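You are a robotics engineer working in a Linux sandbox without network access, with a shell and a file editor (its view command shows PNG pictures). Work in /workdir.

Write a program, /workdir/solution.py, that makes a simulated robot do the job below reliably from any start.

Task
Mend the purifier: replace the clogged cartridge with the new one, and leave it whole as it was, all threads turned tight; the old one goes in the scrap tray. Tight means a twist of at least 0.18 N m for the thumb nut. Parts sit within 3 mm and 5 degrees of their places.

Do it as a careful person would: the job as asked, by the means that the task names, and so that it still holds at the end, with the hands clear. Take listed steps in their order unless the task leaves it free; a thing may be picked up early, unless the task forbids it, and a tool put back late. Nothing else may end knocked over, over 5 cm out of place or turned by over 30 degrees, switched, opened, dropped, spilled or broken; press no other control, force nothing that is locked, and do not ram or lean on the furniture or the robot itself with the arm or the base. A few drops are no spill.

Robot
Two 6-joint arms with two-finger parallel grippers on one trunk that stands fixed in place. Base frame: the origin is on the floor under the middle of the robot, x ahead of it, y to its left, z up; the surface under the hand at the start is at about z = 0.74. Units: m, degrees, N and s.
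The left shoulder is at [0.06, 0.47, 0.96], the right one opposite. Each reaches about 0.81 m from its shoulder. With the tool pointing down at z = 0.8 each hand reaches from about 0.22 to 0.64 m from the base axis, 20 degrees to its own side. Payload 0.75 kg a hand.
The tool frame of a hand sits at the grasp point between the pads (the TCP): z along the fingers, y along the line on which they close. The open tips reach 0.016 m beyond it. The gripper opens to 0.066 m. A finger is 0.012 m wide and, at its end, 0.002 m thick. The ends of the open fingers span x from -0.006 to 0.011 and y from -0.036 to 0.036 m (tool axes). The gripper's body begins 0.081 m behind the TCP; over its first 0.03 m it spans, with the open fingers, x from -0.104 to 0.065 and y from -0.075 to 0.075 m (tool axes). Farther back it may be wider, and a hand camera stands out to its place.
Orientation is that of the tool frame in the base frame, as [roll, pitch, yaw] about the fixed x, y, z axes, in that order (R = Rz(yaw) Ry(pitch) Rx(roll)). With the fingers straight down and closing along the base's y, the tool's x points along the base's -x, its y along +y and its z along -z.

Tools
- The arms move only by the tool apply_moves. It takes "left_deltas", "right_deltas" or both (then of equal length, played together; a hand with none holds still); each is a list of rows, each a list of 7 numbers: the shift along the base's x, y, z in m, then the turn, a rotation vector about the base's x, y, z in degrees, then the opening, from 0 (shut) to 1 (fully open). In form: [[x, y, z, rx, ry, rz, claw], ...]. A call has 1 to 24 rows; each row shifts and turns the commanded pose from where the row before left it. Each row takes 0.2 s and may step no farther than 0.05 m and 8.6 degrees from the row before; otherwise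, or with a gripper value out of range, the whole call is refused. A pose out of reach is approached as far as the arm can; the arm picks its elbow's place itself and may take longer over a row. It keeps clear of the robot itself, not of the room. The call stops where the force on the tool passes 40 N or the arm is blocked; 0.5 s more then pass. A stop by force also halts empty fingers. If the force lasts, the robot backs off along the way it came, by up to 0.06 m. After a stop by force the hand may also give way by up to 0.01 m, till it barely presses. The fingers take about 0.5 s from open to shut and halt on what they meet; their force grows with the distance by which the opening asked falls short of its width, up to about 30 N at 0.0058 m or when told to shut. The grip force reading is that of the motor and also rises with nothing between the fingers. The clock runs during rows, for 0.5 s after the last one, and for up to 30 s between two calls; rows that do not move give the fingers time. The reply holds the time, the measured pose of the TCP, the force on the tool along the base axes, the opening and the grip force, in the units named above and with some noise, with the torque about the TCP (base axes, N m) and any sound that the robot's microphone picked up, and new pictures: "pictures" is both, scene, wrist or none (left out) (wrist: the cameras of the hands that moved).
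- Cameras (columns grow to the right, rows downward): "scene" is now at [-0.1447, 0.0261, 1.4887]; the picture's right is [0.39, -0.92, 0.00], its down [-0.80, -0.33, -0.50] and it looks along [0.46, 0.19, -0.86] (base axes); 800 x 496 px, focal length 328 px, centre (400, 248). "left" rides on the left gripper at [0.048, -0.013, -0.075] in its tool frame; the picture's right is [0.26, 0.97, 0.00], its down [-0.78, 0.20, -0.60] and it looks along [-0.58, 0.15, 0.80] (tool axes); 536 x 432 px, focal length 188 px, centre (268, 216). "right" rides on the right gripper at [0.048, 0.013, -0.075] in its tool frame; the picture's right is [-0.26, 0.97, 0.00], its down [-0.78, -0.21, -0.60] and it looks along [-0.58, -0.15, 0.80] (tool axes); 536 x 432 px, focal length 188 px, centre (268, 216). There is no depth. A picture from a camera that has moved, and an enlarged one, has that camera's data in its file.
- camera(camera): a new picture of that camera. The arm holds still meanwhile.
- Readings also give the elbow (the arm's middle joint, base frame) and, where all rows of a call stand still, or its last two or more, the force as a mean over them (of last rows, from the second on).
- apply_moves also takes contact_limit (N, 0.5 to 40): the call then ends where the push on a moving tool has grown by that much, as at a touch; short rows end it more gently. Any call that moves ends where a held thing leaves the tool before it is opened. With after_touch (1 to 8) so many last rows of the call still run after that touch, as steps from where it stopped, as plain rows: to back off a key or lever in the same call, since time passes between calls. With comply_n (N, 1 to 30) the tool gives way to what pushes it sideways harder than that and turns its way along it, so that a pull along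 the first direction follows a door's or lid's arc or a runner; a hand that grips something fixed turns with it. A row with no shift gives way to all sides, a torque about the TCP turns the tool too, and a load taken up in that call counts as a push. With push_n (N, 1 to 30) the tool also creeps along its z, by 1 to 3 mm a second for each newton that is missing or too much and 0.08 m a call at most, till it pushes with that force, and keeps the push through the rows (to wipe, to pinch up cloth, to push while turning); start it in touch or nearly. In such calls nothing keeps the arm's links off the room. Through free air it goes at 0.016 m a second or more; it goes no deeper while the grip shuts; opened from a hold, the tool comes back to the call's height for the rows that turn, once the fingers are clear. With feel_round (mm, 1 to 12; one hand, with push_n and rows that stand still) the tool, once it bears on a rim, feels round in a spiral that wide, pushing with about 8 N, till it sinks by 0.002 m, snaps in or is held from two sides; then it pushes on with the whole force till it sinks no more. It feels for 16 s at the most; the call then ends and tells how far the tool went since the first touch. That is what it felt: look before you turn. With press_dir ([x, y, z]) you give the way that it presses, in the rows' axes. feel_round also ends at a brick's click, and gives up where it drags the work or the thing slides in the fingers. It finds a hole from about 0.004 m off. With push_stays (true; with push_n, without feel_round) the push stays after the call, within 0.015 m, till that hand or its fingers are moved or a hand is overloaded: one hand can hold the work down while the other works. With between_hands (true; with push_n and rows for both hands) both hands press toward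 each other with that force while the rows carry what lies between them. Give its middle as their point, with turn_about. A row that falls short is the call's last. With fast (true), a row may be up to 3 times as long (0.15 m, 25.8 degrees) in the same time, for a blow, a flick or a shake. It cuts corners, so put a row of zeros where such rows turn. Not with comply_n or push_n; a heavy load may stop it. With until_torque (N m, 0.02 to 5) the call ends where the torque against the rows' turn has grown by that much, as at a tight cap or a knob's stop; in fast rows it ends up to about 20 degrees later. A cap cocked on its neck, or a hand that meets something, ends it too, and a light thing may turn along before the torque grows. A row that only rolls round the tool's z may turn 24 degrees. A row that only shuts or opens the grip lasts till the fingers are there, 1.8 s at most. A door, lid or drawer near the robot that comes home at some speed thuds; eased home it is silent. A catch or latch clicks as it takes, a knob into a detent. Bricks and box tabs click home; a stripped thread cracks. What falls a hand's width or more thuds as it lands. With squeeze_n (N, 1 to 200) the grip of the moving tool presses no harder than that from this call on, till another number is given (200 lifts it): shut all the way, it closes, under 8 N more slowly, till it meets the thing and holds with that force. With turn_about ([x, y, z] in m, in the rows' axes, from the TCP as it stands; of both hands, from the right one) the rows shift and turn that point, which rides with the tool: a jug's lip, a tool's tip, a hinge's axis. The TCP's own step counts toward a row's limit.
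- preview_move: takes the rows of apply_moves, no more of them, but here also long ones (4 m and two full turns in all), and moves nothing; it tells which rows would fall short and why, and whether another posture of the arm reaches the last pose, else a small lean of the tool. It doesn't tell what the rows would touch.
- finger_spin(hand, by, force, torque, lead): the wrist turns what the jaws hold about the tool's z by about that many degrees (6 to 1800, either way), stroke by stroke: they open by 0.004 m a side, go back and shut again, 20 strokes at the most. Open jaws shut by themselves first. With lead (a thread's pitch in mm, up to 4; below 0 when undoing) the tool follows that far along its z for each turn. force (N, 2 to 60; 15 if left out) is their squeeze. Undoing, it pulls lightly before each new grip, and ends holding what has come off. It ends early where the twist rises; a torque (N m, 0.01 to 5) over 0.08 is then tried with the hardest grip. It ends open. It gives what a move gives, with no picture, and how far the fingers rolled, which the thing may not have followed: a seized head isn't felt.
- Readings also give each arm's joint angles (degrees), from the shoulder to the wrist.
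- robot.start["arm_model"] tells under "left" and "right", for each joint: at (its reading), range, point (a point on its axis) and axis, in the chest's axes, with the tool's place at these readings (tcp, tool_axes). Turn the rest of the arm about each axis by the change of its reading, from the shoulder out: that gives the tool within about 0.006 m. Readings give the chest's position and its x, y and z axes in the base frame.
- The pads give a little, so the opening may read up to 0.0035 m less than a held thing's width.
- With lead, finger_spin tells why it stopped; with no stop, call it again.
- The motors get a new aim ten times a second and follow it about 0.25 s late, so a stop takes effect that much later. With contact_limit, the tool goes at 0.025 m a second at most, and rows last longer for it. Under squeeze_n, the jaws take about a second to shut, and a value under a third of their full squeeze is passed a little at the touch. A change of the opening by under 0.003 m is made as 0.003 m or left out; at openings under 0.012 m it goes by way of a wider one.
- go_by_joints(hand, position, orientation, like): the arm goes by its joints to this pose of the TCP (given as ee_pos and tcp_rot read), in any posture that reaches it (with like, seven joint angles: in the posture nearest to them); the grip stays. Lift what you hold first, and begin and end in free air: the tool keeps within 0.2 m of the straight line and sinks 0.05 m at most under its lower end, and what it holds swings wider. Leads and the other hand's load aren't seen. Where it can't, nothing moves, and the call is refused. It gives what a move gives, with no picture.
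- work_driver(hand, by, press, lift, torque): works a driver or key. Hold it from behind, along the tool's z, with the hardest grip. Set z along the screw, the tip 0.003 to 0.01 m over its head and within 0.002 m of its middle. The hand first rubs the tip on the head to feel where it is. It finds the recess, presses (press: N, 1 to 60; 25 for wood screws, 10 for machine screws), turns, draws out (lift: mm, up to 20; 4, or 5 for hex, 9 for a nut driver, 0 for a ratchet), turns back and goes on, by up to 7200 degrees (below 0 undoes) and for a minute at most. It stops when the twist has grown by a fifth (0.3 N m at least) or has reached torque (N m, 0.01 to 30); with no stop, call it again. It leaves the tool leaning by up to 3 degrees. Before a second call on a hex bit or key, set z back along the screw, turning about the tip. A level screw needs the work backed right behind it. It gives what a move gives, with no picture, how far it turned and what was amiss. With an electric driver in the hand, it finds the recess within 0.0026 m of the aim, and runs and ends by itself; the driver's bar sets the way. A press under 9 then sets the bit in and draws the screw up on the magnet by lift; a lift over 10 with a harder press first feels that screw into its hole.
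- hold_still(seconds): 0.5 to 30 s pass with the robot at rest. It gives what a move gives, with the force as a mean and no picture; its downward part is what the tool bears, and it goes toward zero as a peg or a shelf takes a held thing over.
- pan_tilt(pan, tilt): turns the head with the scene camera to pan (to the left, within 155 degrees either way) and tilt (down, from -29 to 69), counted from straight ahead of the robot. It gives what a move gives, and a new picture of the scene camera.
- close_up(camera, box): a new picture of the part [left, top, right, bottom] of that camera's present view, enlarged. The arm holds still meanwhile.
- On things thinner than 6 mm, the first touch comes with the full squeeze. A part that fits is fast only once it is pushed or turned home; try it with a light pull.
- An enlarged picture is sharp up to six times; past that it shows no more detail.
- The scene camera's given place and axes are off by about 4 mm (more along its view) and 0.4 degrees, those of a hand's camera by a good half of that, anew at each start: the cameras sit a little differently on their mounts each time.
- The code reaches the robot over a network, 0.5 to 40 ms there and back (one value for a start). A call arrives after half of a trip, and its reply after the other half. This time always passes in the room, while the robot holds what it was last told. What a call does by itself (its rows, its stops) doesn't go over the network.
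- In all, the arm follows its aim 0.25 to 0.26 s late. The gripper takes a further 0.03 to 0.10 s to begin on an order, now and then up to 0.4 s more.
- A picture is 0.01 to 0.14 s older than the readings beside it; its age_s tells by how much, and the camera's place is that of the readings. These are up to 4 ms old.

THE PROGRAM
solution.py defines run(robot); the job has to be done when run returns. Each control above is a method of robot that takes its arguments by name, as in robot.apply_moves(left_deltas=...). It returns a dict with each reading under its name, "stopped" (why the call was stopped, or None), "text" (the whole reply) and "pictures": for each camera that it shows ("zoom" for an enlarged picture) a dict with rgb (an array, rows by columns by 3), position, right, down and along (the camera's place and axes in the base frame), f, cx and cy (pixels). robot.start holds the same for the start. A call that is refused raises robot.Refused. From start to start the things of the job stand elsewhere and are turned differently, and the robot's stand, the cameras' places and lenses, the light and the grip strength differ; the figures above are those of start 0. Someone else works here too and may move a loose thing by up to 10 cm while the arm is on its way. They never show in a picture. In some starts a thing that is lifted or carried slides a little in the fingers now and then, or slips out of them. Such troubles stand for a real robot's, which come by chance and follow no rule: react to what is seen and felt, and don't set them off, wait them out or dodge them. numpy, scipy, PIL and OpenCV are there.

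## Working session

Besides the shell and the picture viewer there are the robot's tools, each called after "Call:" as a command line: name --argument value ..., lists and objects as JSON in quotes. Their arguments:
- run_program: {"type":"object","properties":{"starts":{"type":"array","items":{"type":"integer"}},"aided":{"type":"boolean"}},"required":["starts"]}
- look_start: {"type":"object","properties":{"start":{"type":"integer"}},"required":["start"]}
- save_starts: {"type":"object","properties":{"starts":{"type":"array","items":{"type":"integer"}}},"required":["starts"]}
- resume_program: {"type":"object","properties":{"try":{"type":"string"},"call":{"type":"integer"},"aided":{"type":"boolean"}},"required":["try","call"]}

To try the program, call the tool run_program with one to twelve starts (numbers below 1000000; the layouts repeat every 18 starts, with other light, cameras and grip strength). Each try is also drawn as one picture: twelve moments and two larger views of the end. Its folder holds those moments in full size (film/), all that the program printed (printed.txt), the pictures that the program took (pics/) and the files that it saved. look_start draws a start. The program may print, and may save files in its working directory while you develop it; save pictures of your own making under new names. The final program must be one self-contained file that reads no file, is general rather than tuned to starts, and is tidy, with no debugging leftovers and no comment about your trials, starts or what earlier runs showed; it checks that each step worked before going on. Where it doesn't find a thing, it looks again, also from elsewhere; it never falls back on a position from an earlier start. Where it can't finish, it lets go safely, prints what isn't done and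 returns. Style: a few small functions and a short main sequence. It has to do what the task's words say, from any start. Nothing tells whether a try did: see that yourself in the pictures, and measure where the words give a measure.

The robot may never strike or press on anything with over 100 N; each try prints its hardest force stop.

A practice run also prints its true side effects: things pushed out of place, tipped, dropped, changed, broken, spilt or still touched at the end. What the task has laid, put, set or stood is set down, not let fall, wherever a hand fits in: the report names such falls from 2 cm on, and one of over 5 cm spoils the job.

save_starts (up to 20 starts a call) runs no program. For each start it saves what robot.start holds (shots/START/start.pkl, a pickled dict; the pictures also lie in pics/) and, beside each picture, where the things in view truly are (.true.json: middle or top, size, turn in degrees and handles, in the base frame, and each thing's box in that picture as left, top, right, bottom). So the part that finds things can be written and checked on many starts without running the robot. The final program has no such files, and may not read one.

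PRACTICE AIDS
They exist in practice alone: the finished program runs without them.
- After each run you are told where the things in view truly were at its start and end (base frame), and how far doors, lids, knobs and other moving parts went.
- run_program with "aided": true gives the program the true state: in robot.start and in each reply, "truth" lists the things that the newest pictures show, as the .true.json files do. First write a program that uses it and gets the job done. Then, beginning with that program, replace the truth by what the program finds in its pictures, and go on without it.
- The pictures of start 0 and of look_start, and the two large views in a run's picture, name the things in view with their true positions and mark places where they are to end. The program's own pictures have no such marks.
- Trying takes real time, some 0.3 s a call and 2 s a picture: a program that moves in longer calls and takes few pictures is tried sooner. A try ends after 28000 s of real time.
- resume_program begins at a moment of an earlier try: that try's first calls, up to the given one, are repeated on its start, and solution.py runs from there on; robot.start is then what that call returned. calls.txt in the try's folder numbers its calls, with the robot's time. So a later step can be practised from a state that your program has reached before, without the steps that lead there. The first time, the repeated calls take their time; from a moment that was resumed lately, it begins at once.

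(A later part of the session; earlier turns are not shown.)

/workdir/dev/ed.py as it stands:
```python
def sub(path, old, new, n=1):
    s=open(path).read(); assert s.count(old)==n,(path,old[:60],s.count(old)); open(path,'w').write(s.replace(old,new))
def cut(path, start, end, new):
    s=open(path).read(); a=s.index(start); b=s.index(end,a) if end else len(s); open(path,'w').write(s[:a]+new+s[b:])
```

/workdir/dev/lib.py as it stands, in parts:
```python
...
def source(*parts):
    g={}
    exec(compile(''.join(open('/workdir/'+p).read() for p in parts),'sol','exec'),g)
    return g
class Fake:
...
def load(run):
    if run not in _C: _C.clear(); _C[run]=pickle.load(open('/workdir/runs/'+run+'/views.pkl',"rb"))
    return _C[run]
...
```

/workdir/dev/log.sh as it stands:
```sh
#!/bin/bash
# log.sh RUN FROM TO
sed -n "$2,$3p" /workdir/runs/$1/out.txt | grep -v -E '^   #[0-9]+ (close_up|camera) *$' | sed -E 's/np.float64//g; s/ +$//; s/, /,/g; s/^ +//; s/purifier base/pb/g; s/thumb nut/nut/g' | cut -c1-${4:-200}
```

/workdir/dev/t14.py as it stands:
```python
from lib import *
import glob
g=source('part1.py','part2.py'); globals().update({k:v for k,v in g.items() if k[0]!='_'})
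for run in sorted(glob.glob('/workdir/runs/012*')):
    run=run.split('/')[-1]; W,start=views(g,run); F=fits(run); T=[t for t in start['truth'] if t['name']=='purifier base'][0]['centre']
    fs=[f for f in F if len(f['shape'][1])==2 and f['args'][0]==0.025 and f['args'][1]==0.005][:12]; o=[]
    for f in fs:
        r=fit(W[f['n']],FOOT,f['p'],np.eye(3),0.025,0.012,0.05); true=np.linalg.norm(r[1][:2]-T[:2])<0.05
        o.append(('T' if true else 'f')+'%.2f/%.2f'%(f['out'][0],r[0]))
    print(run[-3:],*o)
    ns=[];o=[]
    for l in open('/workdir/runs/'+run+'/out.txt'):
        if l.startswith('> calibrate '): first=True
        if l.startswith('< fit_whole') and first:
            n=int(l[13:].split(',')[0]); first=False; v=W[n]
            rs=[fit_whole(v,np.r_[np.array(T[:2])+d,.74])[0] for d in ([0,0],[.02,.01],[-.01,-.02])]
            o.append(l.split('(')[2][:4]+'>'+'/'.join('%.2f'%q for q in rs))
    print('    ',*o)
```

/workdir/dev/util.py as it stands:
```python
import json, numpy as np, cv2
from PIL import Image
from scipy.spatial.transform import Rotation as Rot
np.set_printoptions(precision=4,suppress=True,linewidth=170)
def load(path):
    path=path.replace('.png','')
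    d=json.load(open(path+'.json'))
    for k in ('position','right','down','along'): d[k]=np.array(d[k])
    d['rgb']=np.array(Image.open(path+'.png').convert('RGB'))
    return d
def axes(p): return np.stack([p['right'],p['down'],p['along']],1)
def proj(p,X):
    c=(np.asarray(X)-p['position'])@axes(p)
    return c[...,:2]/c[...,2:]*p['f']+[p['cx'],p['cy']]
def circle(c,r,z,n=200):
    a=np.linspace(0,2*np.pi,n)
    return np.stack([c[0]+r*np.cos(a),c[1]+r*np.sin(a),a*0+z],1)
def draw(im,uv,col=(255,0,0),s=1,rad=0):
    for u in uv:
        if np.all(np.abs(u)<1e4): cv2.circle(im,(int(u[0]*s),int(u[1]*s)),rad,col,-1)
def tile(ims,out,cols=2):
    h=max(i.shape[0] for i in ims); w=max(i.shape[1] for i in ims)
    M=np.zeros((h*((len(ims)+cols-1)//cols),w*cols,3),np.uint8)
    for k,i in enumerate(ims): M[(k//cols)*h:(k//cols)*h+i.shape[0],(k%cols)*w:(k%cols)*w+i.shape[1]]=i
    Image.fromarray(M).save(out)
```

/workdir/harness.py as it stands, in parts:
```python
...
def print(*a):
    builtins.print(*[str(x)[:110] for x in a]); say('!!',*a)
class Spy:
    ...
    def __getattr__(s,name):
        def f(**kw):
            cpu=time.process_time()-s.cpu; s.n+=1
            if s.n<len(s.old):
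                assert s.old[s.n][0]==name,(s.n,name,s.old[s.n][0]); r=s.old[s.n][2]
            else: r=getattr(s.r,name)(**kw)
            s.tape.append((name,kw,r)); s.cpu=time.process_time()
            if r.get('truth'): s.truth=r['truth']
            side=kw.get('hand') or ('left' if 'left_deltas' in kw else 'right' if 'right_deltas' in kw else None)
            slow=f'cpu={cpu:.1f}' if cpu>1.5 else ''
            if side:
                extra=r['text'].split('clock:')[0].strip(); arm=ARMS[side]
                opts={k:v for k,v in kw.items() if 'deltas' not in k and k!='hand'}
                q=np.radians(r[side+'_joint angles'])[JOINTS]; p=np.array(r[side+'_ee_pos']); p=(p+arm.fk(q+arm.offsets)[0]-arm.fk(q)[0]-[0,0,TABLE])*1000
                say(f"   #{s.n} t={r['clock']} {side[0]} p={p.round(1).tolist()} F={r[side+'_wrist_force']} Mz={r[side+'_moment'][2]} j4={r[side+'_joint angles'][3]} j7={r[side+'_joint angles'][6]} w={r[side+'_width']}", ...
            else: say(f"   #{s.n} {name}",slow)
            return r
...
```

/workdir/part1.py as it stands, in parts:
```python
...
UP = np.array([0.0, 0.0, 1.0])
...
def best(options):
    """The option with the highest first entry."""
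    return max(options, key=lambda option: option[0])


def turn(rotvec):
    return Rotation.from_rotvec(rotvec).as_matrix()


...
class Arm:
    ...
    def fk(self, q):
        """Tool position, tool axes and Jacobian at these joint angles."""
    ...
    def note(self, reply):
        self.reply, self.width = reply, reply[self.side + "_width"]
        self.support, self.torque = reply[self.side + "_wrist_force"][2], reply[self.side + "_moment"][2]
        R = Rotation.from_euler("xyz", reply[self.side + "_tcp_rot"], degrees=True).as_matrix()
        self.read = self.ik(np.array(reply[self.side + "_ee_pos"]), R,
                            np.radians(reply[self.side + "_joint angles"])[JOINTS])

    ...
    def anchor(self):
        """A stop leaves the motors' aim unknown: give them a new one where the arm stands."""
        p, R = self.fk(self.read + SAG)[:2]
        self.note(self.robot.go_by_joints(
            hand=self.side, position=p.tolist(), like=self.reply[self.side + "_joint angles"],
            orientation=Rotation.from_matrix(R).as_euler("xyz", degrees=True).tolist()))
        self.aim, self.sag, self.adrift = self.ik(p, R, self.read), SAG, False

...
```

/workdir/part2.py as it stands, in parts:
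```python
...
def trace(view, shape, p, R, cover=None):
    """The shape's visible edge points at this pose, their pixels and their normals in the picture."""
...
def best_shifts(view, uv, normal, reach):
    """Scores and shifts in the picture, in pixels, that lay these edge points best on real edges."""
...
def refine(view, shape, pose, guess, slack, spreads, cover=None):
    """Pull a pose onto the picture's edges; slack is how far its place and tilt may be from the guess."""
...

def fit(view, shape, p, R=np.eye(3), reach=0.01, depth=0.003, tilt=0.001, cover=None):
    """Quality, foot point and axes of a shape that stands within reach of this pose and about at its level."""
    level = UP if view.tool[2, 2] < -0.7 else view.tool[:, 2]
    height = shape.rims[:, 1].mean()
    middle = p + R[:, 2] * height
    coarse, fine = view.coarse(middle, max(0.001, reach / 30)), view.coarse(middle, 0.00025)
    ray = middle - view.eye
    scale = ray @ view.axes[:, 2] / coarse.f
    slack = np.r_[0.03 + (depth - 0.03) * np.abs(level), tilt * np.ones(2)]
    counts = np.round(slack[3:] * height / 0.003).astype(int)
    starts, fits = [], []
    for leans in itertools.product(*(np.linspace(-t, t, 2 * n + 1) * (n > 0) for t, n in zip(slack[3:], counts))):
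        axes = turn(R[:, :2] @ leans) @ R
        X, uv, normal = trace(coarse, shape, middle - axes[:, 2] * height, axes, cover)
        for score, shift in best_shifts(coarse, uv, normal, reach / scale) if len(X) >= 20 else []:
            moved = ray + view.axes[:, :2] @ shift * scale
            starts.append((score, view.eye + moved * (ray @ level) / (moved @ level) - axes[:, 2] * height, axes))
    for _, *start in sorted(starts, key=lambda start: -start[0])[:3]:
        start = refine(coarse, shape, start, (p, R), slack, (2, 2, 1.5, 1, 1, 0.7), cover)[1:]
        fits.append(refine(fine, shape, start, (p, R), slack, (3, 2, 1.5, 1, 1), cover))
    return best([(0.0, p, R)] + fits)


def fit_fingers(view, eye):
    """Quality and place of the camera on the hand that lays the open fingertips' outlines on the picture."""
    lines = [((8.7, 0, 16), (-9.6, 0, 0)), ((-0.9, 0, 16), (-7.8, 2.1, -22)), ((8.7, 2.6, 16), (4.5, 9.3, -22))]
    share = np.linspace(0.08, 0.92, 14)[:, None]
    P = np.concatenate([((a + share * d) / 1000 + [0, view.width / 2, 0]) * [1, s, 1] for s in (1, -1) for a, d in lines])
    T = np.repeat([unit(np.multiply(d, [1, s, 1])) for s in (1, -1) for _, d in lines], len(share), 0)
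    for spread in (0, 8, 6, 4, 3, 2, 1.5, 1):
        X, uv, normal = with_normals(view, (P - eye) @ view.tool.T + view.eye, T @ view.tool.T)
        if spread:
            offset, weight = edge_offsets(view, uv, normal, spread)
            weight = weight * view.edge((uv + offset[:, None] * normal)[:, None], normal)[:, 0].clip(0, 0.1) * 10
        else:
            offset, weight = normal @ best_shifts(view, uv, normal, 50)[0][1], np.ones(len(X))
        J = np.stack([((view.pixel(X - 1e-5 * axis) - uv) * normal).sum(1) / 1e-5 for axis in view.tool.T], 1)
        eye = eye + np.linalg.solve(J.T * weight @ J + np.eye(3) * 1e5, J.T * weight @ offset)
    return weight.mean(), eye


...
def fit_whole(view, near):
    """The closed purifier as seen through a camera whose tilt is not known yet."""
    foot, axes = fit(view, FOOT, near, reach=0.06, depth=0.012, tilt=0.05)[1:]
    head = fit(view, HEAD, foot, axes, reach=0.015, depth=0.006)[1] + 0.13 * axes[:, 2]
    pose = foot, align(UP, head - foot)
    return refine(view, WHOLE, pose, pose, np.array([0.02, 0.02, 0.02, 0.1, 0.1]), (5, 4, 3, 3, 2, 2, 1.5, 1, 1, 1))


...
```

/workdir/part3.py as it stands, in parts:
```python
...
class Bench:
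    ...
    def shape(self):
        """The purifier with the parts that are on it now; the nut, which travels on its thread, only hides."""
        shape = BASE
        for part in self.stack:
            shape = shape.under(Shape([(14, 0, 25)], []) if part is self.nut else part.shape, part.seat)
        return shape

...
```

```bash
cd /workdir/dev && python - <<'E'
from ed import *
P='../part2.py'
cut(P,"def fit(view, shape","def fit_fingers",'''def spaced(extent, gap):
    """Evenly spaced values from minus to plus this extent, or just zero if it is small against the gap."""
    count = round(extent / gap)
    return np.arange(-count, count + 1) * extent / max(count, 1)


def fit(view, shape, p, R=np.eye(3), reach=0.01, depth=0.003, tilt=0.001, cover=None):
    """Quality, foot point and axes of a shape that stands within reach of this pose and about at its level."""
    level = UP if view.tool[2, 2] < -0.7 else view.tool[:, 2]
    radius, height = shape.rims.mean(0)
    middle = p + R[:, 2] * height
    coarse, fine = view.coarse(middle, max(0.001, reach / 30)), view.coarse(middle, 0.00025)
    slack, drop = np.r_[0.03 + (depth - 0.03) * np.abs(level), tilt * np.ones(2)], (middle - view.eye) @ level
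    starts, fits = [], []
    for zoom, *leans in itertools.product(1 + spaced(depth / abs(drop), 0.0018 / radius),
                                          *(spaced(extent, 0.003 / height) for extent in slack[3:])):
        ray, axes = (middle - view.eye) * zoom, turn(R[:, :2] @ leans) @ R
        scale = ray @ view.axes[:, 2] / coarse.f
        X, uv, normal = trace(coarse, shape, view.eye + ray - axes[:, 2] * height, axes, cover)
        for score, shift in best_shifts(coarse, uv, normal, reach / scale) if len(X) >= 20 else []:
            moved = ray + view.axes[:, :2] @ shift * scale
            starts.append((score, view.eye + moved * (ray @ level) / (moved @ level) - axes[:, 2] * height, axes))
    for _, *start in sorted(starts, key=lambda start: -start[0])[:3 + len(starts) // 8]:
        start = refine(coarse, shape, start, (p, R), slack, (2, 2, 1.5, 1, 1, 0.7), cover)[1:]
        fits.append(refine(fine, shape, start, (p, R), slack, (3, 2, 1.5, 1, 1), cover))
    return best([(0.0, p, R)] + fits)


''')
sub(P,"reach=0.06, depth=0.012, tilt=0.05","reach=0.06, depth=0.02, tilt=0.05")
sub(P,"reach=0.015, depth=0.006)","reach=0.015, depth=0.01)")
sub('t14.py',"0.025,0.012,0.05","0.025,0.02,0.05")
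E
time python t14.py
```

```text
108 T0.56/0.62 f0.30/0.32 f0.29/0.30 f0.29/0.31 T0.58/0.60 f0.37/0.42 f0.38/0.40 f0.31/0.36 f0.21/0.21 f0.18/0.18 T0.35/0.48 f0.30/0.27
     0.51>0.74/0.74/0.74 0.18>0.72/0.72/0.72 0.73>0.73/0.73/0.73 0.72>0.72/0.72/0.72
109 T0.73/0.76
     0.77>0.77/0.77/0.77 0.8)>0.80/0.80/0.80
110 T0.70/0.72
     0.77>0.77/0.77/0.77 0.75>0.75/0.75/0.75
111 f0.13/0.14 T0.52/0.73 f0.24/0.23 f0.17/0.18 T0.42/0.45 f0.34/0.33 f0.10/0.09 T0.37/0.55 f0.45/0.46 f0.14/0.16 f0.23/0.23 f0.20/0.22
     0.75>0.75/0.75/0.75 0.79>0.79/0.79/0.79
112 f0.14/0.14 T0.49/0.63 f0.19/0.20 f0.20/0.18 T0.48/0.58 f0.30/0.30 f0.11/0.10 f0.39/0.41 T0.41/0.69 f0.30/0.32 f0.18/0.19 f0.07/0.08
    
113 T0.76/0.76
     0.75>0.75/0.75/0.75 0.77>0.77/0.77/0.77
114 T0.48/0.59 f0.12/0.12 f0.21/0.22 f0.21/0.18 T0.49/0.50 f0.30/0.29 f0.09/0.09 f0.16/0.16 T0.49/0.56 f0.18/0.20 T0.62/0.75 T0.62/0.71
     0.48>0.76/0.76/0.76 0.72>0.74/0.74/0.74 0.76>0.76/0.76/0.76
115 f0.20/0.20 T0.67/0.70
     0.76>0.76/0.76/0.76 0.78>0.78/0.78/0.78
116 T0.53/0.70 f0.22/0.23 f0.29/0.28 f0.17/0.18 f0.15/0.15 T0.49/0.67 f0.26/0.28 f0.24/0.21 f0.33/0.36 T0.45/0.53 f0.29/0.32 f0.18/0.22
    
117 T0.50/0.68 f0.17/0.25 f0.11/0.11 f0.15/0.18 T0.52/0.50 f0.22/0.20 f0.06/0.07 f0.14/0.14 T0.35/0.37 f0.39/0.40 f0.18/0.19 f0.13/0.14
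     0.7)>0.48/0.70/0.70 0.71>0.71/0.71/0.71
118 T0.54/0.59 f0.22/0.24 f0.19/0.25 f0.17/0.22 T0.45/0.59 f0.15/0.15 f0.19/0.20 f0.31/0.35 T0.63/0.68 T0.69/0.70
     0.73>0.73/0.73/0.73 0.71>0.71/0.71/0.71
119 f0.20/0.20 T0.57/0.77 f0.32/0.32 f0.29/0.32 T0.59/0.61 f0.18/0.18 f0.31/0.31 f0.25/0.26 T0.41/0.56 f0.36/0.38 f0.38/0.41 f0.21/0.24
     0.76>0.76/0.76/0.76 0.78>0.78/0.78/0.78
real	0m32.102s
user	0m31.951s
sys	0m1.859s
```

```bash
cd /workdir/dev && n=$(grep -n "^> start_nut" ../runs/012_start109/out.txt | cut -d: -f1); ./log.sh 012_start109 $n $((n+112)) 175 | grep -v -E "^> (grip_nut|lower|see_held|over_rod|comes)" | sed -E 's/ j4=[0-9.]+//; s/ axis=.*//'
```

```text
> start_nut  nut
#538 t=662.7 l p=[333.9,278.9,188.1] F=[1.4,-0.2,-4.6] Mz=-0.01 j7=2.1 w=0.0268
#539 t=668.0 l p=[349.6,40.9,185.5] F=[-3.6,5.5,-1.6] Mz=0.0 j7=159.5 w=0.0268
#540 t=668.8 l p=[349.7,40.8,185.6] F=[-3.0,6.3,-1.7] Mz=0.01 j7=159.5 w=0.0268
fit@541 q=0.56 moved=[-0.2,0.8,2.3] at=[349.9,39.7,167.0]
< see_held ([2.4,-0.1,18.5],[-7.5,4.4,-1000.0])
fit@542 q=0.63 moved=[1.5,1.3,-0.6] at=[352.1,40.3,0.3]
#543 t=670.5 l p=[351.9,40.6,173.6] F=[-1.7,1.9,-0.5] Mz=-0.04 j7=160.0 w=0.0268
fit@544 q=0.64 moved=[0.3,0.4,-0.4] at=[352.4,40.3,-0.1]
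#545 t=671.9 l p=[349.4,43.5,163.3] F=[0.0,-0.4,1.6] Mz=0.02 j7=159.8 w=0.0268
< over_rod ([-2.4,1.4,144.9],[('pb',[0.351,0.033,0.811],-126.0,0),('new cartridge',[0.357,0.039,0.8],-42.0,180),('nut',[0.354,0.042,0.892],-50.0,1)])
#546 t=672.8 l p=[350.2,43.7,161.3] F=[-3.5,4.6,2.0] Mz=0.0 j7=159.5 w=0.0268
#547 t=673.7 l p=[351.4,42.3,160.3] F=[-2.4,3.5,0.4] Mz=-0.01 j7=159.3 w=0.0268
#548 t=674.6 l p=[351.8,41.6,158.7] F=[-2.4,1.7,7.6] Mz=-0.04 j7=159.5 w=0.0268
< lower (-1.8,[352.3,40.0,141.9],[2.4,-0.1,18.5])
#549 t=680.0 l p=[347.3,38.7,157.3] F=[-4.0,3.8,9.9] Mz=0.03 j7=-122.0 w=0.0268
#550 t=681.1 l p=[348.1,40.0,157.2] F=[-3.2,4.8,7.6] Mz=0.03 j7=-157.4 w=0.0268
#551 t=682.0 l p=[347.5,40.6,157.6] F=[-4.6,6.7,-15.6] Mz=0.02 j7=-157.6 w=0.0268
#552 t=683.0 l p=[347.7,40.4,157.5] F=[0.6,-2.5,2.1] Mz=-0.02 j7=-157.5 w=0.0268
< comes_away False
#553 t=683.9 l p=[348.5,38.9,157.4] F=[2.9,-4.6,-0.1] Mz=-0.02 j7=-157.4 w=0.0429
> tighten
#554 t=687.3 l p=[349.0,40.4,155.8] F=[0.4,-0.8,-1.5] Mz=0.02 j7=157.7 w=0.0429
fit@555 q=0.62 moved=[-3.0,0.7,-0.1] at=[349.2,40.7,-0.1]
fit@556 q=0.61 moved=[0.0,-0.3,0.1] at=[349.3,40.1,139.0]
#557 t=688.9 l p=[350.5,37.7,159.4] F=[1.9,-2.1,-1.1] Mz=-0.01 j7=159.9 w=0.0429
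#558 t=689.8 l p=[349.6,40.4,160.8] F=[0.5,-1.2,-2.1] Mz=0.03 j7=160.0 w=0.0429
#559 t=690.7 l p=[349.2,40.5,161.3] F=[2.5,-5.1,-0.3] Mz=-0.01 j7=160.0 w=0.0266
< grip_nut ([-0.1,0.1,1.4],6.6,[('pb',[0.348,0.033,0.811],-129.0,0),('nut',[0.353,0.039,0.886],-9.0,0)])
#560 t=695.7 l p=[345.9,39.7,161.8] F=[-1.7,1.7,-0.1] Mz=0.0 j7=-157.4 w=0.0262 {'until_torque': 0.2}
#561 t=696.6 l p=[348.6,41.4,162.3] F=[1.1,-1.2,-0.5] Mz=0.03 j7=-157.8 w=0.0433
#562 t=699.9 l p=[350.2,39.9,163.1] F=[2.1,-1.7,-1.0] Mz=0.01 j7=157.4 w=0.0433
fit@563 q=0.58 moved=[-5.3,2.1,0.4] at=[343.9,42.6,0.3]
fit@564 q=0.65 moved=[0.1,0.6,0.7] at=[344.0,42.5,138.5]
#565 t=701.5 l p=[344.8,44.2,157.0] F=[3.3,-5.3,-0.4] Mz=0.01 j7=159.7 w=0.0433
#566 t=702.4 l p=[344.2,42.3,157.1] F=[3.3,-5.0,-1.1] Mz=0.01 j7=159.9 w=0.0433
#567 t=703.4 l p=[343.8,42.3,157.2] F=[0.6,0.6,-1.5] Mz=0.0 j7=160.1 w=0.0268
< grip_nut ([-0.1,0.4,-1.9],5.3,[('pb',[0.342,0.036,0.811],-137.0,0),('nut',[0.348,0.042,0.885],36.0,0)])
#568 t=708.3 l p=[340.2,41.8,156.8] F=[0.4,-0.7,2.1] Mz=0.03 j7=-157.5 w=0.0268 {'until_torque': 0.2}
#569 t=709.2 l p=[341.1,41.7,157.2] F=[0.0,-0.8,-1.3] Mz=0.03 j7=-157.6 w=0.0428
#570 t=712.5 l p=[343.8,39.8,160.0] F=[3.1,-4.9,0.0] Mz=0.01 j7=157.1 w=0.0428
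fit@571 q=0.61 moved=[-4.6,2.1,-0.4] at=[339.3,44.0,-0.1]
fit@572 q=0.63 moved=[0.5,0.1,1.3] at=[339.6,43.7,137.5]
#573 t=714.1 l p=[339.1,43.3,157.1] F=[2.3,-2.9,-1.1] Mz=-0.04 j7=160.1 w=0.0428
#574 t=715.5 l p=[339.1,43.5,157.2] F=[4.8,-6.8,-0.3] Mz=0.02 j7=160.1 w=0.0266
< grip_nut ([-0.0,-0.0,-0.6],4.4,[('pb',[0.337,0.038,0.811],-142.0,0),('nut',[0.343,0.043,0.884],78.0,0)])
#575 t=720.5 l p=[334.7,44.9,157.2] F=[0.3,-2.5,-0.1] Mz=0.0 j7=-157.5 w=0.0262 {'until_torque': 0.2}
#576 t=721.4 l p=[335.2,44.5,157.4] F=[2.1,-2.6,-0.5] Mz=-0.02 j7=-157.6 w=0.0432
#577 t=724.7 l p=[337.4,43.1,159.0] F=[4.8,-5.5,-0.9] Mz=-0.02 j7=157.3 w=0.0432
fit@578 q=0.62 moved=[-4.2,2.3,0.1] at=[334.9,45.8,0.1]
fit@579 q=0.63 moved=[0.4,0.5,0.8] at=[335.0,45.9,136.2]
#580 t=726.3 l p=[334.8,45.3,156.8] F=[4.3,-6.5,0.3] Mz=-0.03 j7=159.8 w=0.0432
#581 t=727.5 l p=[334.4,45.6,157.0] F=[2.3,-2.5,-0.7] Mz=-0.02 j7=159.8 w=0.0268
< grip_nut ([-0.2,0.3,0.3],3.2,[('pb',[0.332,0.041,0.811],-149.0,0),('nut',[0.339,0.045,0.883],126.0,0)])
#582 t=732.8 l p=[334.6,47.5,157.4] F=[-1.5,4.0,-6.9] Mz=0.05 j7=88.8 w=0.0268 {'until_torque': 0.2}
#583 t=738.1 l p=[334.6,47.4,157.2] F=[-0.7,1.4,-4.0] Mz=0.07 j7=16.7 w=0.0268 {'until_torque': 0.2}
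#584 t=743.4 l p=[331.3,46.6,157.0] F=[-1.8,2.0,-0.6] Mz=0.07 j7=-54.7 w=0.0268 {'until_torque': 0.2}
#585 t=748.8 l p=[331.2,46.7,156.9] F=[-0.5,-0.8,0.3] Mz=0.05 j7=-126.5 w=0.0268 {'until_torque': 0.2}
#586 t=751.3 l p=[331.7,46.4,157.1] F=[-1.6,2.4,0.0] Mz=0.05 j7=-156.5 w=0.0268 {'until_torque': 0.2}
#587 t=752.2 l p=[332.4,44.7,157.2] F=[-0.4,0.4,-2.3] Mz=0.01 j7=-157.1 w=0.0428
#588 t=755.5 l p=[333.8,44.2,157.9] F=[2.8,-5.8,-0.5] Mz=0.04 j7=157.3 w=0.0428
fit@589 q=0.59 moved=[-3.0,3.2,0.3] at=[331.6,48.5,0.3]
fit@590 q=0.59 moved=[0.8,0.3,0.1] at=[331.7,48.8,134.6]
#591 t=757.1 l p=[331.6,47.4,156.5] F=[2.8,-4.7,-1.0] Mz=-0.01 j7=160.1 w=0.0428
#592 t=758.1 l p=[330.4,49.2,156.4] F=[3.6,-4.9,-0.7] Mz=-0.02 j7=160.6 w=0.0428
#593 t=759.0 l p=[331.0,48.2,156.4] F=[3.2,-5.7,-0.3] Mz=0.01 j7=160.7 w=0.0428
#594 t=760.4 l p=[331.2,48.3,156.5] F=[2.3,-3.8,-0.9] Mz=-0.01 j7=160.5 w=0.0266
< grip_nut ([0.2,-0.2,1.0],1.7,[('pb',[0.329,0.044,0.811],-151.0,0),('nut',[0.335,0.048,0.882],168.0,0)])
#595 t=765.8 l p=[331.2,51.0,157.5] F=[-1.7,3.9,-7.4] Mz=0.03 j7=89.4 w=0.0266 {'until_torque': 0.2}
#596 t=771.1 l p=[332.6,51.8,156.6] F=[-0.9,2.3,-3.2] Mz=0.05 j7=17.9 w=0.0262 {'until_torque': 0.2}
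#597 t=776.4 l p=[332.1,51.0,156.8] F=[1.1,-0.4,-0.7] Mz=0.05 j7=-52.5 w=0.0262 {'until_torque': 0.2}
#598 t=781.7 l p=[332.1,50.9,156.8] F=[1.8,-1.6,0.6] Mz=0.02 j7=-124.0 w=0.0262 {'until_torque': 0.2}
#599 t=784.4 l p=[332.4,51.2,156.8] F=[1.3,-0.3,-0.4] Mz=0.02 j7=-157.0 w=0.0262 {'until_torque': 0.2}
#600 t=785.4 l p=[330.8,50.2,156.8] F=[1.1,-1.7,-1.2] Mz=0.0 j7=-157.3 w=0.0432
#601 t=788.7 l p=[330.0,47.5,155.9] F=[2.5,-4.1,-1.1] Mz=-0.04 j7=157.1 w=0.0432
fit@602 q=0.59 moved=[1.6,4.4,-0.1] at=[332.5,52.9,0.2]
fit@603 q=0.57 moved=[0.3,0.8,0.8] at=[332.3,53.6,133.7]
#604 t=790.3 l p=[329.9,52.5,153.6] F=[3.9,-6.0,-0.1] Mz=-0.02 j7=159.8 w=0.0432
#605 t=791.2 l p=[331.1,53.4,153.7] F=[0.7,-1.3,-2.0] Mz=0.03 j7=159.8 w=0.0432
#606 t=792.1 l p=[331.8,52.6,153.5] F=[0.9,-2.0,-0.4] Mz=0.0 j7=160.0 w=0.0432
#607 t=793.6 l p=[332.1,52.8,153.6] F=[0.3,-0.3,-1.0] Mz=0.02 j7=160.2 w=0.0268
< grip_nut ([0.2,-0.0,-0.6],0.5,[('pb',[0.33,0.048,0.811],-146.0,0),('nut',[0.336,0.052,0.88],-144.0,0)])
#608 t=798.9 l p=[332.3,53.0,153.6] F=[0.8,-2.6,-1.7] Mz=0.01 j7=88.9 w=0.0268 {'until_torque': 0.2}
#609 t=804.2 l p=[328.9,54.0,153.7] F=[-3.0,1.4,-3.4] Mz=0.01 j7=17.3 w=0.0268 {'until_torque': 0.2}
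#610 t=809.6 l p=[328.2,53.6,153.5] F=[-3.0,3.2,-2.3] Mz=0.08 j7=-53.5 w=0.0268 {'until_torque': 0.2}
#611 t=814.9 l p=[328.3,53.5,153.6] F=[-3.5,4.3,-1.7] Mz=0.08 j7=-124.5 w=0.0268 {'until_torque': 0.2}
#612 t=819.6 l p=[330.9,54.5,153.5] F=[-1.0,0.9,0.4] Mz=0.29 j7=-155.9 w=0.0268 {'until_torque': 0.2}
#613 t=820.3 l p=[331.7,54.7,153.1] F=[0.6,-1.2,-0.4] Mz=0.21 j7=-158.0 w=0.0268
```

```bash
cd /workdir/dev && cat > t15.py <<'E'
import re,sys,numpy as np
for run in sys.argv[1:]:
    L=open('/workdir/runs/'+run+'/out.txt').read().replace('np.float64','').split('\n')
    i=[k for k,l in enumerate(L) if l.startswith('> unscrew')][0]
    f=[re.search(r'moved=(\[.*?\]) at=(\[.*?\]) axis=(\[.*?\])',l).groups() for l in L[i:i+60] if 'fit@' in l][:9]
    c=[l for l in L if l.startswith('< calibrate ')][-1]
    print(run[-3:],'offs',re.sub(r'(\.\d)\d+',r'\1',c.split('array')[2]).replace(' ',''),'hover axis',f[0][2][:-9],'| moved',f[1][0],'axis',f[1][2][:-9],'nut',f[2][0],'| then',f[3][0],f[5][0],f[7][0])
E
python t15.py 012_start1{08,09,10,11,13,14,15,17,18} | sed 's/, /,/g'
```

```text
108 offs ([0.0,-0.1,-0.3,3.3,0.4,0.6])) hover axis [-5.3,1.2 | moved [1.9,0.2,-0.3] axis [2.9,-3.8 nut [-3.4,-0.6,-3.3] | then [-0.5,0.5,0.2] [0.2,1.2,0.1] [0.2,-0.1,-0.2]
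109 offs ([-0.0,0.1,-0.5,-0.8,1.9,-2.0])) hover axis [-3.7,2.2 | moved [1.0,1.3,-0.3] axis [1.9,-1.3 nut [-0.9,0.4,-0.6] | then [-0.1,0.3,0.1] [-0.4,0.2,0.1] [-0.1,0.3,-0.0]
110 offs ([0.0,-0.1,-0.4,-2.7,-0.4,1.4])) hover axis [-4.0,-1.3 | moved [2.4,1.1,-0.3] axis [-2.4,3.9 nut [-1.0,-1.7,-0.2] | then [0.3,-0.2,-0.2] [0.6,-0.6,0.3] [-0.8,0.3,0.1]
111 offs ([-0.0,0.1,-1.0,5.0,0.8,-1.3])) hover axis [-4.0,3.1 | moved [-2.1,-1.2,-0.5] axis [4.1,0.4 nut [0.0,0.2,0.8] | then [-0.7,0.7,-0.0] [-0.5,-0.3,-0.1] [-1.0,0.2,0.1]
113 offs ([-0.0,0.5,-0.9,1.6,0.2,0.6])) hover axis [-3.9,2.5 | moved [-1.1,-1.1,-0.2] axis [3.8,-1.0 nut [-0.1,0.2,0.5] | then [-0.3,1.1,-0.1] [-0.6,0.1,0.2] [-0.3,0.2,0.0]
114 offs ([0.0,-0.3,-0.2,2.5,-1.9,0.3])) hover axis [-3.6,-1.5 | moved [2.1,-0.7,-0.1] axis [1.9,3.6 nut [-0.9,-0.9,-0.1] | then [-0.2,-0.5,-0.0] [-0.2,0.2,0.3] [-0.6,-0.3,0.1]
115 offs ([-0.0,0.5,-1.1,2.7,-0.1,1.2])) hover axis [-4.6,2.3 | moved [-2.3,-0.7,-0.3] axis [3.1,-0.9 nut [0.0,-0.2,0.7] | then [-0.7,-0.8,-0.3] [-0.8,0.1,0.2] [-1.2,3.0,0.2]
117 offs ([0.0,0.4,-1.0,-0.2,-0.3,0.0])) hover axis [-4.0,-2.3 | moved [-1.8,1.2,-0.5] axis [-2.3,3.8 nut [-0.9,-0.8,-0.3] | then [0.4,-0.3,0.1] [0.3,-0.1,-0.1] [0.4,-0.9,-0.0]
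118 offs ([0.,0.0,-0.3,-0.6,0.1,-1.5])) hover axis [-4.7,1.4 | moved [0.6,-1.9,-0.4] axis [3.2,-1.9 nut [-1.6,-0.0,-0.9] | then [-0.2,-0.2,-0.1] [-0.2,0.3,0.4] [-0.4,0.1,0.1]
```

```bash
cd /workdir/dev && cat > t16.py <<'E'
from lib import *
g=source('part1.py','part2.py'); run,side,a,b=sys.argv[1],sys.argv[2],int(sys.argv[3]),int(sys.argv[4])
V,start,tape,F=load(run); arm=g['Arm'](Fake(start),side)
for i in range(a,b):
    n,kw,r=tape[i]
    if n!='apply_moves': continue
    arm.note(r); p,R,J=arm.fk(arm.read); tau=J.T@np.r_[r[side+'_wrist_force'],r[side+'_moment']]
    print(i,'q',np.degrees(arm.read).round(2),'tau',tau.round(2),r[side+'_width'])
E
python t16.py 012_start109 left 553 601; grep -n "^> unscrew" ../runs/012_start109/out.txt
```

```text
553 q [  56.35   36.81   66.42    0.56   75.73 -157.33] tau [ 0.08 -0.21 -1.35  0.05 -1.   -0.02] 0.0429
554 q [ 56.19  36.71  66.91   0.63  75.39 157.69] tau [ 0.04  0.62  0.09  0.06 -0.28  0.02] 0.0429
557 q [ 56.13  36.36  66.83   0.88  74.73 159.96] tau [-0.21  0.54 -0.28 -0.13 -0.41 -0.01] 0.0429
558 q [ 56.03  36.27  66.72   0.92  75.7  160.06] tau [ 0.1   0.93  0.19  0.04 -0.34  0.03] 0.0429
559 q [ 56.07  36.25  66.66   0.89  75.87 160.01] tau [ 0.4   0.   -1.23  0.24 -0.94 -0.01] 0.0266
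560 q [  56.48   36.22   66.61    0.73   76.29 -157.44] tau [ 0.26  0.08  0.54  0.03  0.35 -0.  ] 0.0262
561 q [  56.14   36.16   66.63    0.7    76.24 -157.78] tau [-0.16  0.26 -0.19 -0.01 -0.23  0.03] 0.0433
562 q [ 55.92  36.06  66.64   1.14  75.66 157.4 ] tau [-0.43  0.32 -0.44 -0.19 -0.56  0.01] 0.0433
565 q [ 56.24  35.02  69.66   0.91  73.79 159.74] tau [ 0.08 -0.1  -1.5   0.1  -1.15  0.01] 0.0433
566 q [ 56.42  35.04  69.62   0.92  73.49 159.92] tau [-0.02  0.28 -1.23  0.04 -1.09  0.01] 0.0433
567 q [ 56.51  35.03  69.61   0.78  73.56 160.15] tau [-0.43  0.61  0.32 -0.16 -0.13 -0.  ] 0.0268
568 q [  57.     35.03   69.71    0.41   73.87 -157.56] tau [-0.01 -0.9  -0.6  -0.25  0.07  0.02] 0.0268
569 q [  56.92   34.96   69.74    0.42   73.67 -157.66] tau [ 0.19  0.74  0.31  0.1  -0.01  0.03] 0.0428
570 q [ 56.53  34.94  69.23   1.11  73.52 157.09] tau [ 0.03 -0.25 -1.48 -0.03 -1.05  0.01] 0.0428
573 q [ 56.82  34.67  70.28   0.93  73.74 160.02] tau [-0.15  0.19 -0.84 -0.1  -0.87 -0.04] 0.0428
574 q [ 56.81  34.63  70.33   0.93  73.73 160.11] tau [-0.2  -0.31 -2.15 -0.1  -1.59  0.02] 0.0266
575 q [  57.29   34.41   70.7     0.53   74.31 -157.5 ] tau [ 0.56  0.09 -0.41 -0.01 -0.27 -0.  ] 0.0262
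576 q [  57.3    34.39   70.69    0.45   74.15 -157.57] tau [-0.17  0.14 -0.68 -0.02 -0.57 -0.02] 0.0432
577 q [ 56.95  34.36  70.42   1.03  73.85 157.32] tau [-0.53  0.13 -1.61 -0.17 -1.32 -0.02] 0.0432
580 q [ 57.15  33.49  72.4    0.79  72.33 159.87] tau [-0.03 -0.57 -2.19 -0.06 -1.47 -0.03] 0.0432
581 q [ 57.15  33.47  72.38   0.85  72.48 159.85] tau [-0.28  0.08 -0.8  -0.17 -0.73 -0.02] 0.0268
582 q [56.96 33.47 72.32  1.   73.03 88.83] tau [-0.51  3.63  3.05 -0.16  0.71  0.05] 0.0268
583 q [57.06 33.85 71.69  0.76 73.77 16.7 ] tau [-0.15  1.91  1.38 -0.15  0.09  0.07] 0.0268
584 q [ 57.59  34.01  71.46   0.3   74.33 -54.74] tau [ 0.16  0.41  0.85 -0.04  0.46  0.07] 0.0268
585 q [  57.66   33.48   72.4     0.12   73.22 -126.53] tau [0.38 0.13 0.1  0.05 0.22 0.05] 0.0268
586 q [  57.58   33.4    72.49    0.27   72.96 -156.45] tau [-0.01  0.19  0.82 -0.13  0.58  0.05] 0.0268
587 q [  57.58   33.35   72.55    0.37   72.38 -157.09] tau [ 0.05  1.06  0.69  0.04 -0.02  0.01] 0.0428
588 q [ 57.26  33.39  72.36   0.95  72.31 157.34] tau [ 0.34 -0.01 -1.51  0.17 -1.14  0.04] 0.0428
591 q [ 57.3   32.8   73.65   0.88  71.79 160.09] tau [ 0.09  0.12 -1.3   0.02 -1.12 -0.01] 0.0428
592 q [ 57.29  32.68  73.89   0.93  72.11 160.56] tau [-0.19 -0.15 -1.64 -0.06 -1.32 -0.02] 0.0428
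593 q [ 57.33  32.67  73.9    0.83  71.76 160.73] tau [ 0.17 -0.17 -1.67  0.09 -1.2   0.01] 0.0428
594 q [ 57.26  32.62  73.96   0.97  71.68 160.51] tau [ 0.06  0.22 -0.95 -0.07 -0.82 -0.01] 0.0266
595 q [56.99 32.55 73.9   1.2  72.46 89.4 ] tau [-0.37  3.75  3.11 -0.13  0.62  0.03] 0.0266
596 q [56.93 33.09 73.14  0.84 73.35 17.94] tau [-0.3   1.68  1.52 -0.15  0.4   0.05] 0.0262
597 q [ 57.31  33.15  73.     0.1   73.4  -52.46] tau [-0.41  0.38  0.03 -0.19 -0.1   0.05] 0.0262
598 q [  57.42   32.83   73.54   -0.15   72.69 -123.89] tau [-0.35 -0.4  -0.78 -0.14 -0.41  0.02] 0.0262
599 q [  57.29   32.73   73.73    0.09   72.49 -156.89] tau [-0.49  0.2  -0.1  -0.24 -0.13  0.02] 0.0262
600 q [  57.39   32.64   73.88    0.39   72.31 -157.28] tau [-0.01  0.62 -0.08 -0.06 -0.25 -0.  ] 0.0432
183:> unscrew 
```

```bash
cd /workdir/dev && cat > t17.py <<'E'
from lib import *
g=source('part1.py','part2.py')
for run in sys.argv[1:]:
    V,start,tape,F=load(run); o=[]
    for i in range(1,len(tape)):
        n,kw,r=tape[i]
        if n=='go_by_joints': o.append(f'A{i}{kw["hand"][0]}')
        if r.get('stopped'): o.append(f'STOP{i}')
        if n!='apply_moves': continue
        side='left' if 'left_deltas' in kw else 'right'
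        prev=[t[2] for t in tape[:i] if side+'_joint angles' in t[2]][-1]
        d=np.subtract(r[side+'_joint angles'],prev[side+'_joint angles'])
        if abs(d[6])>300 and r[side+'_width']>.04: o.append(f'{i}:{d[0]:.1f}/{d[4]:.1f}/{d[5]:.1f}')
    print(run[-3:],*o)
E
python t17.py 012_start1{08,09,13,14,15,17,18}; python - <<'E'
from lib import *
V,start,tape,F=load('012_start109')
for i in (535,536,537,538,539,560): print(i,tape[i][0],tape[i][2].get('stopped'),tape[i][2]['text'][:230].replace('\n','|'))
E
```

```text
108 A2l A4r 144:-0.1/-0.4/-0.1 153:0.1/-0.3/0.1 162:-0.1/-0.2/-0.1 172:0.1/-0.4/-0.2 182:0.0/-0.4/-0.5 191:0.0/-0.4/0.1 200:-0.1/-0.4/0.1 599:0.1/0.2/0.3 607:-0.2/0.4/0.1 616:-0.1/0.3/0.0 626:0.0/0.4/-0.3 636:-0.2/0.3/0.1 649:-0.2/0.5/-0.4 662:0.0/0.6/0.4 STOP673 A686l
109 A2l A4r 123:0.0/-0.2/-0.2 133:0.0/0.0/0.1 142:0.0/-0.4/-0.1 151:0.2/-0.1/-0.1 161:-0.1/-0.3/0.1 171:0.0/-0.2/0.0 554:-0.1/0.1/-0.3 562:-0.2/0.5/-0.6 570:-0.4/0.7/-0.2 577:-0.4/0.5/-0.3 588:-0.2/0.5/-0.2 601:0.0/0.5/-0.9
113 A2l A4r 95:0.3/0.2/-0.3 104:0.0/-0.1/-0.1 113:0.3/0.0/-0.3 123:0.0/-0.3/-0.4 132:0.0/0.1/-0.2 144:-0.1/-0.2/0.0 540:0.0/0.0/0.5 547:-0.1/0.3/0.1 557:-0.1/0.4/0.4 567:0.0/0.2/0.4 580:0.0/0.5/0.5 593:0.0/0.1/0.4
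114 A2r A4l 141:0.0/0.1/-0.2 150:-0.3/0.2/0.1 160:0.0/0.1/0.0 168:0.0/0.1/-0.3 178:-0.1/0.3/-0.1 188:-0.1/0.2/0.2 198:-0.1/0.2/0.0 655:0.0/0.0/0.3 663:0.0/-0.2/-0.1 673:0.0/-0.1/0.4 683:-0.1/-0.2/-0.3 717:0.2/-0.4/-0.4 731:0.4/-0.4/0.4 STOP742 A750r
115 A2l A4r 65:0.2/0.0/-0.1 75:0.1/0.0/0.0 85:0.2/-0.3/-0.1 95:0.1/-0.1/0.2 103:0.1/-0.2/-0.4 113:0.0/-0.2/-0.6 493:0.0/0.2/0.4 502:0.0/0.5/0.4 512:-0.1/0.4/-0.1 518:0.0/0.2/0.1 531:-0.2/0.4/0.0 545:-0.3/0.4/-0.1 557:0.1/0.1/0.5 STOP564 A575l
117 A2r A4l 147:0.3/0.2/0.0 157:-0.1/0.2/-0.1 163:0.0/0.2/-0.2 172:0.3/0.5/-0.3 179:0.1/0.5/0.1 189:-0.1/0.4/-0.6 610:0.1/-0.2/0.3 617:0.1/-0.3/-0.4 626:0.4/-0.2/0.3 640:0.1/-0.6/0.5 654:0.5/-0.4/0.1 667:0.1/-0.4/-0.2
118 A2l A4r 108:0.0/-0.3/0.0 117:0.0/-0.2/0.0 126:0.1/-0.2/-0.1 134:0.1/-0.5/-0.2 140:0.3/-0.3/-0.2 148:0.0/-0.3/-0.4 597:-0.1/0.1/0.6 607:0.1/0.3/0.0 617:-0.2/0.5/0.2 625:0.2/0.5/-0.3 637:-0.2/0.5/-0.7 649:0.1/0.3/-0.4
535 apply_moves None clock: 657.9|left_ee_pos: [0.3335, 0.2768, 0.7579]|left_tcp_rot: [-179.4, 1.8, 147.8]|left_wrist_force: [0.0, -1.3, 2.7]|left_moment: [0.07, 0.11, 0.0]|left_width: 0.043|left_grasp_force: 0.0|left_joint angles: [34.9, 22.9, 0.0, 1
536 apply_moves None clock: 658.8|left_ee_pos: [0.3337, 0.2772, 0.7577]|left_tcp_rot: [-179.6, 1.9, 147.8]|left_wrist_force: [0.4, 0.4, 11.9]|left_mean force: [0.36, 0.32, 7.34]|left_moment: [0.13, 0.24, -0.03]|left_width: 0.0268|left_grasp_force: 33.
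537 apply_moves None clock: 660.8|left_ee_pos: [0.3356, 0.2755, 0.7891]|left_tcp_rot: [-179.5, 1.8, 147.7]|left_wrist_force: [0.0, 0.0, -3.7]|left_mean force: [-0.13, -0.04, -3.56]|left_moment: [-0.02, -0.12, -0.05]|left_width: 0.0268|left_grasp_force
538 apply_moves None clock: 662.7|left_ee_pos: [0.3353, 0.2746, 0.9266]|left_tcp_rot: [-179.2, 2.3, 147.6]|left_wrist_force: [1.4, -0.2, -4.6]|left_mean force: [0.49, -0.3, -2.83]|left_moment: [-0.09, -0.08, -0.01]|left_width: 0.0268|left_grasp_force:
539 apply_moves None clock: 668.0|left_ee_pos: [0.3495, 0.0355, 0.9243]|left_tcp_rot: [179.8, -2.2, -76.2]|left_wrist_force: [-3.6, 5.5, -1.6]|left_mean force: [-3.31, 4.89, -1.42]|left_moment: [-0.12, -0.04, 0.0]|left_width: 0.0268|left_grasp_force: 
560 apply_moves None clock: 695.7|left_ee_pos: [0.3457, 0.0344, 0.9005]|left_tcp_rot: [179.0, -0.5, -33.7]|left_wrist_force: [-1.7, 1.7, -0.1]|left_moment: [-0.06, -0.12, 0.0]|left_width: 0.0262|left_grasp_force: 32.9|left_joint angles: [56.5, 36.2, 0
```

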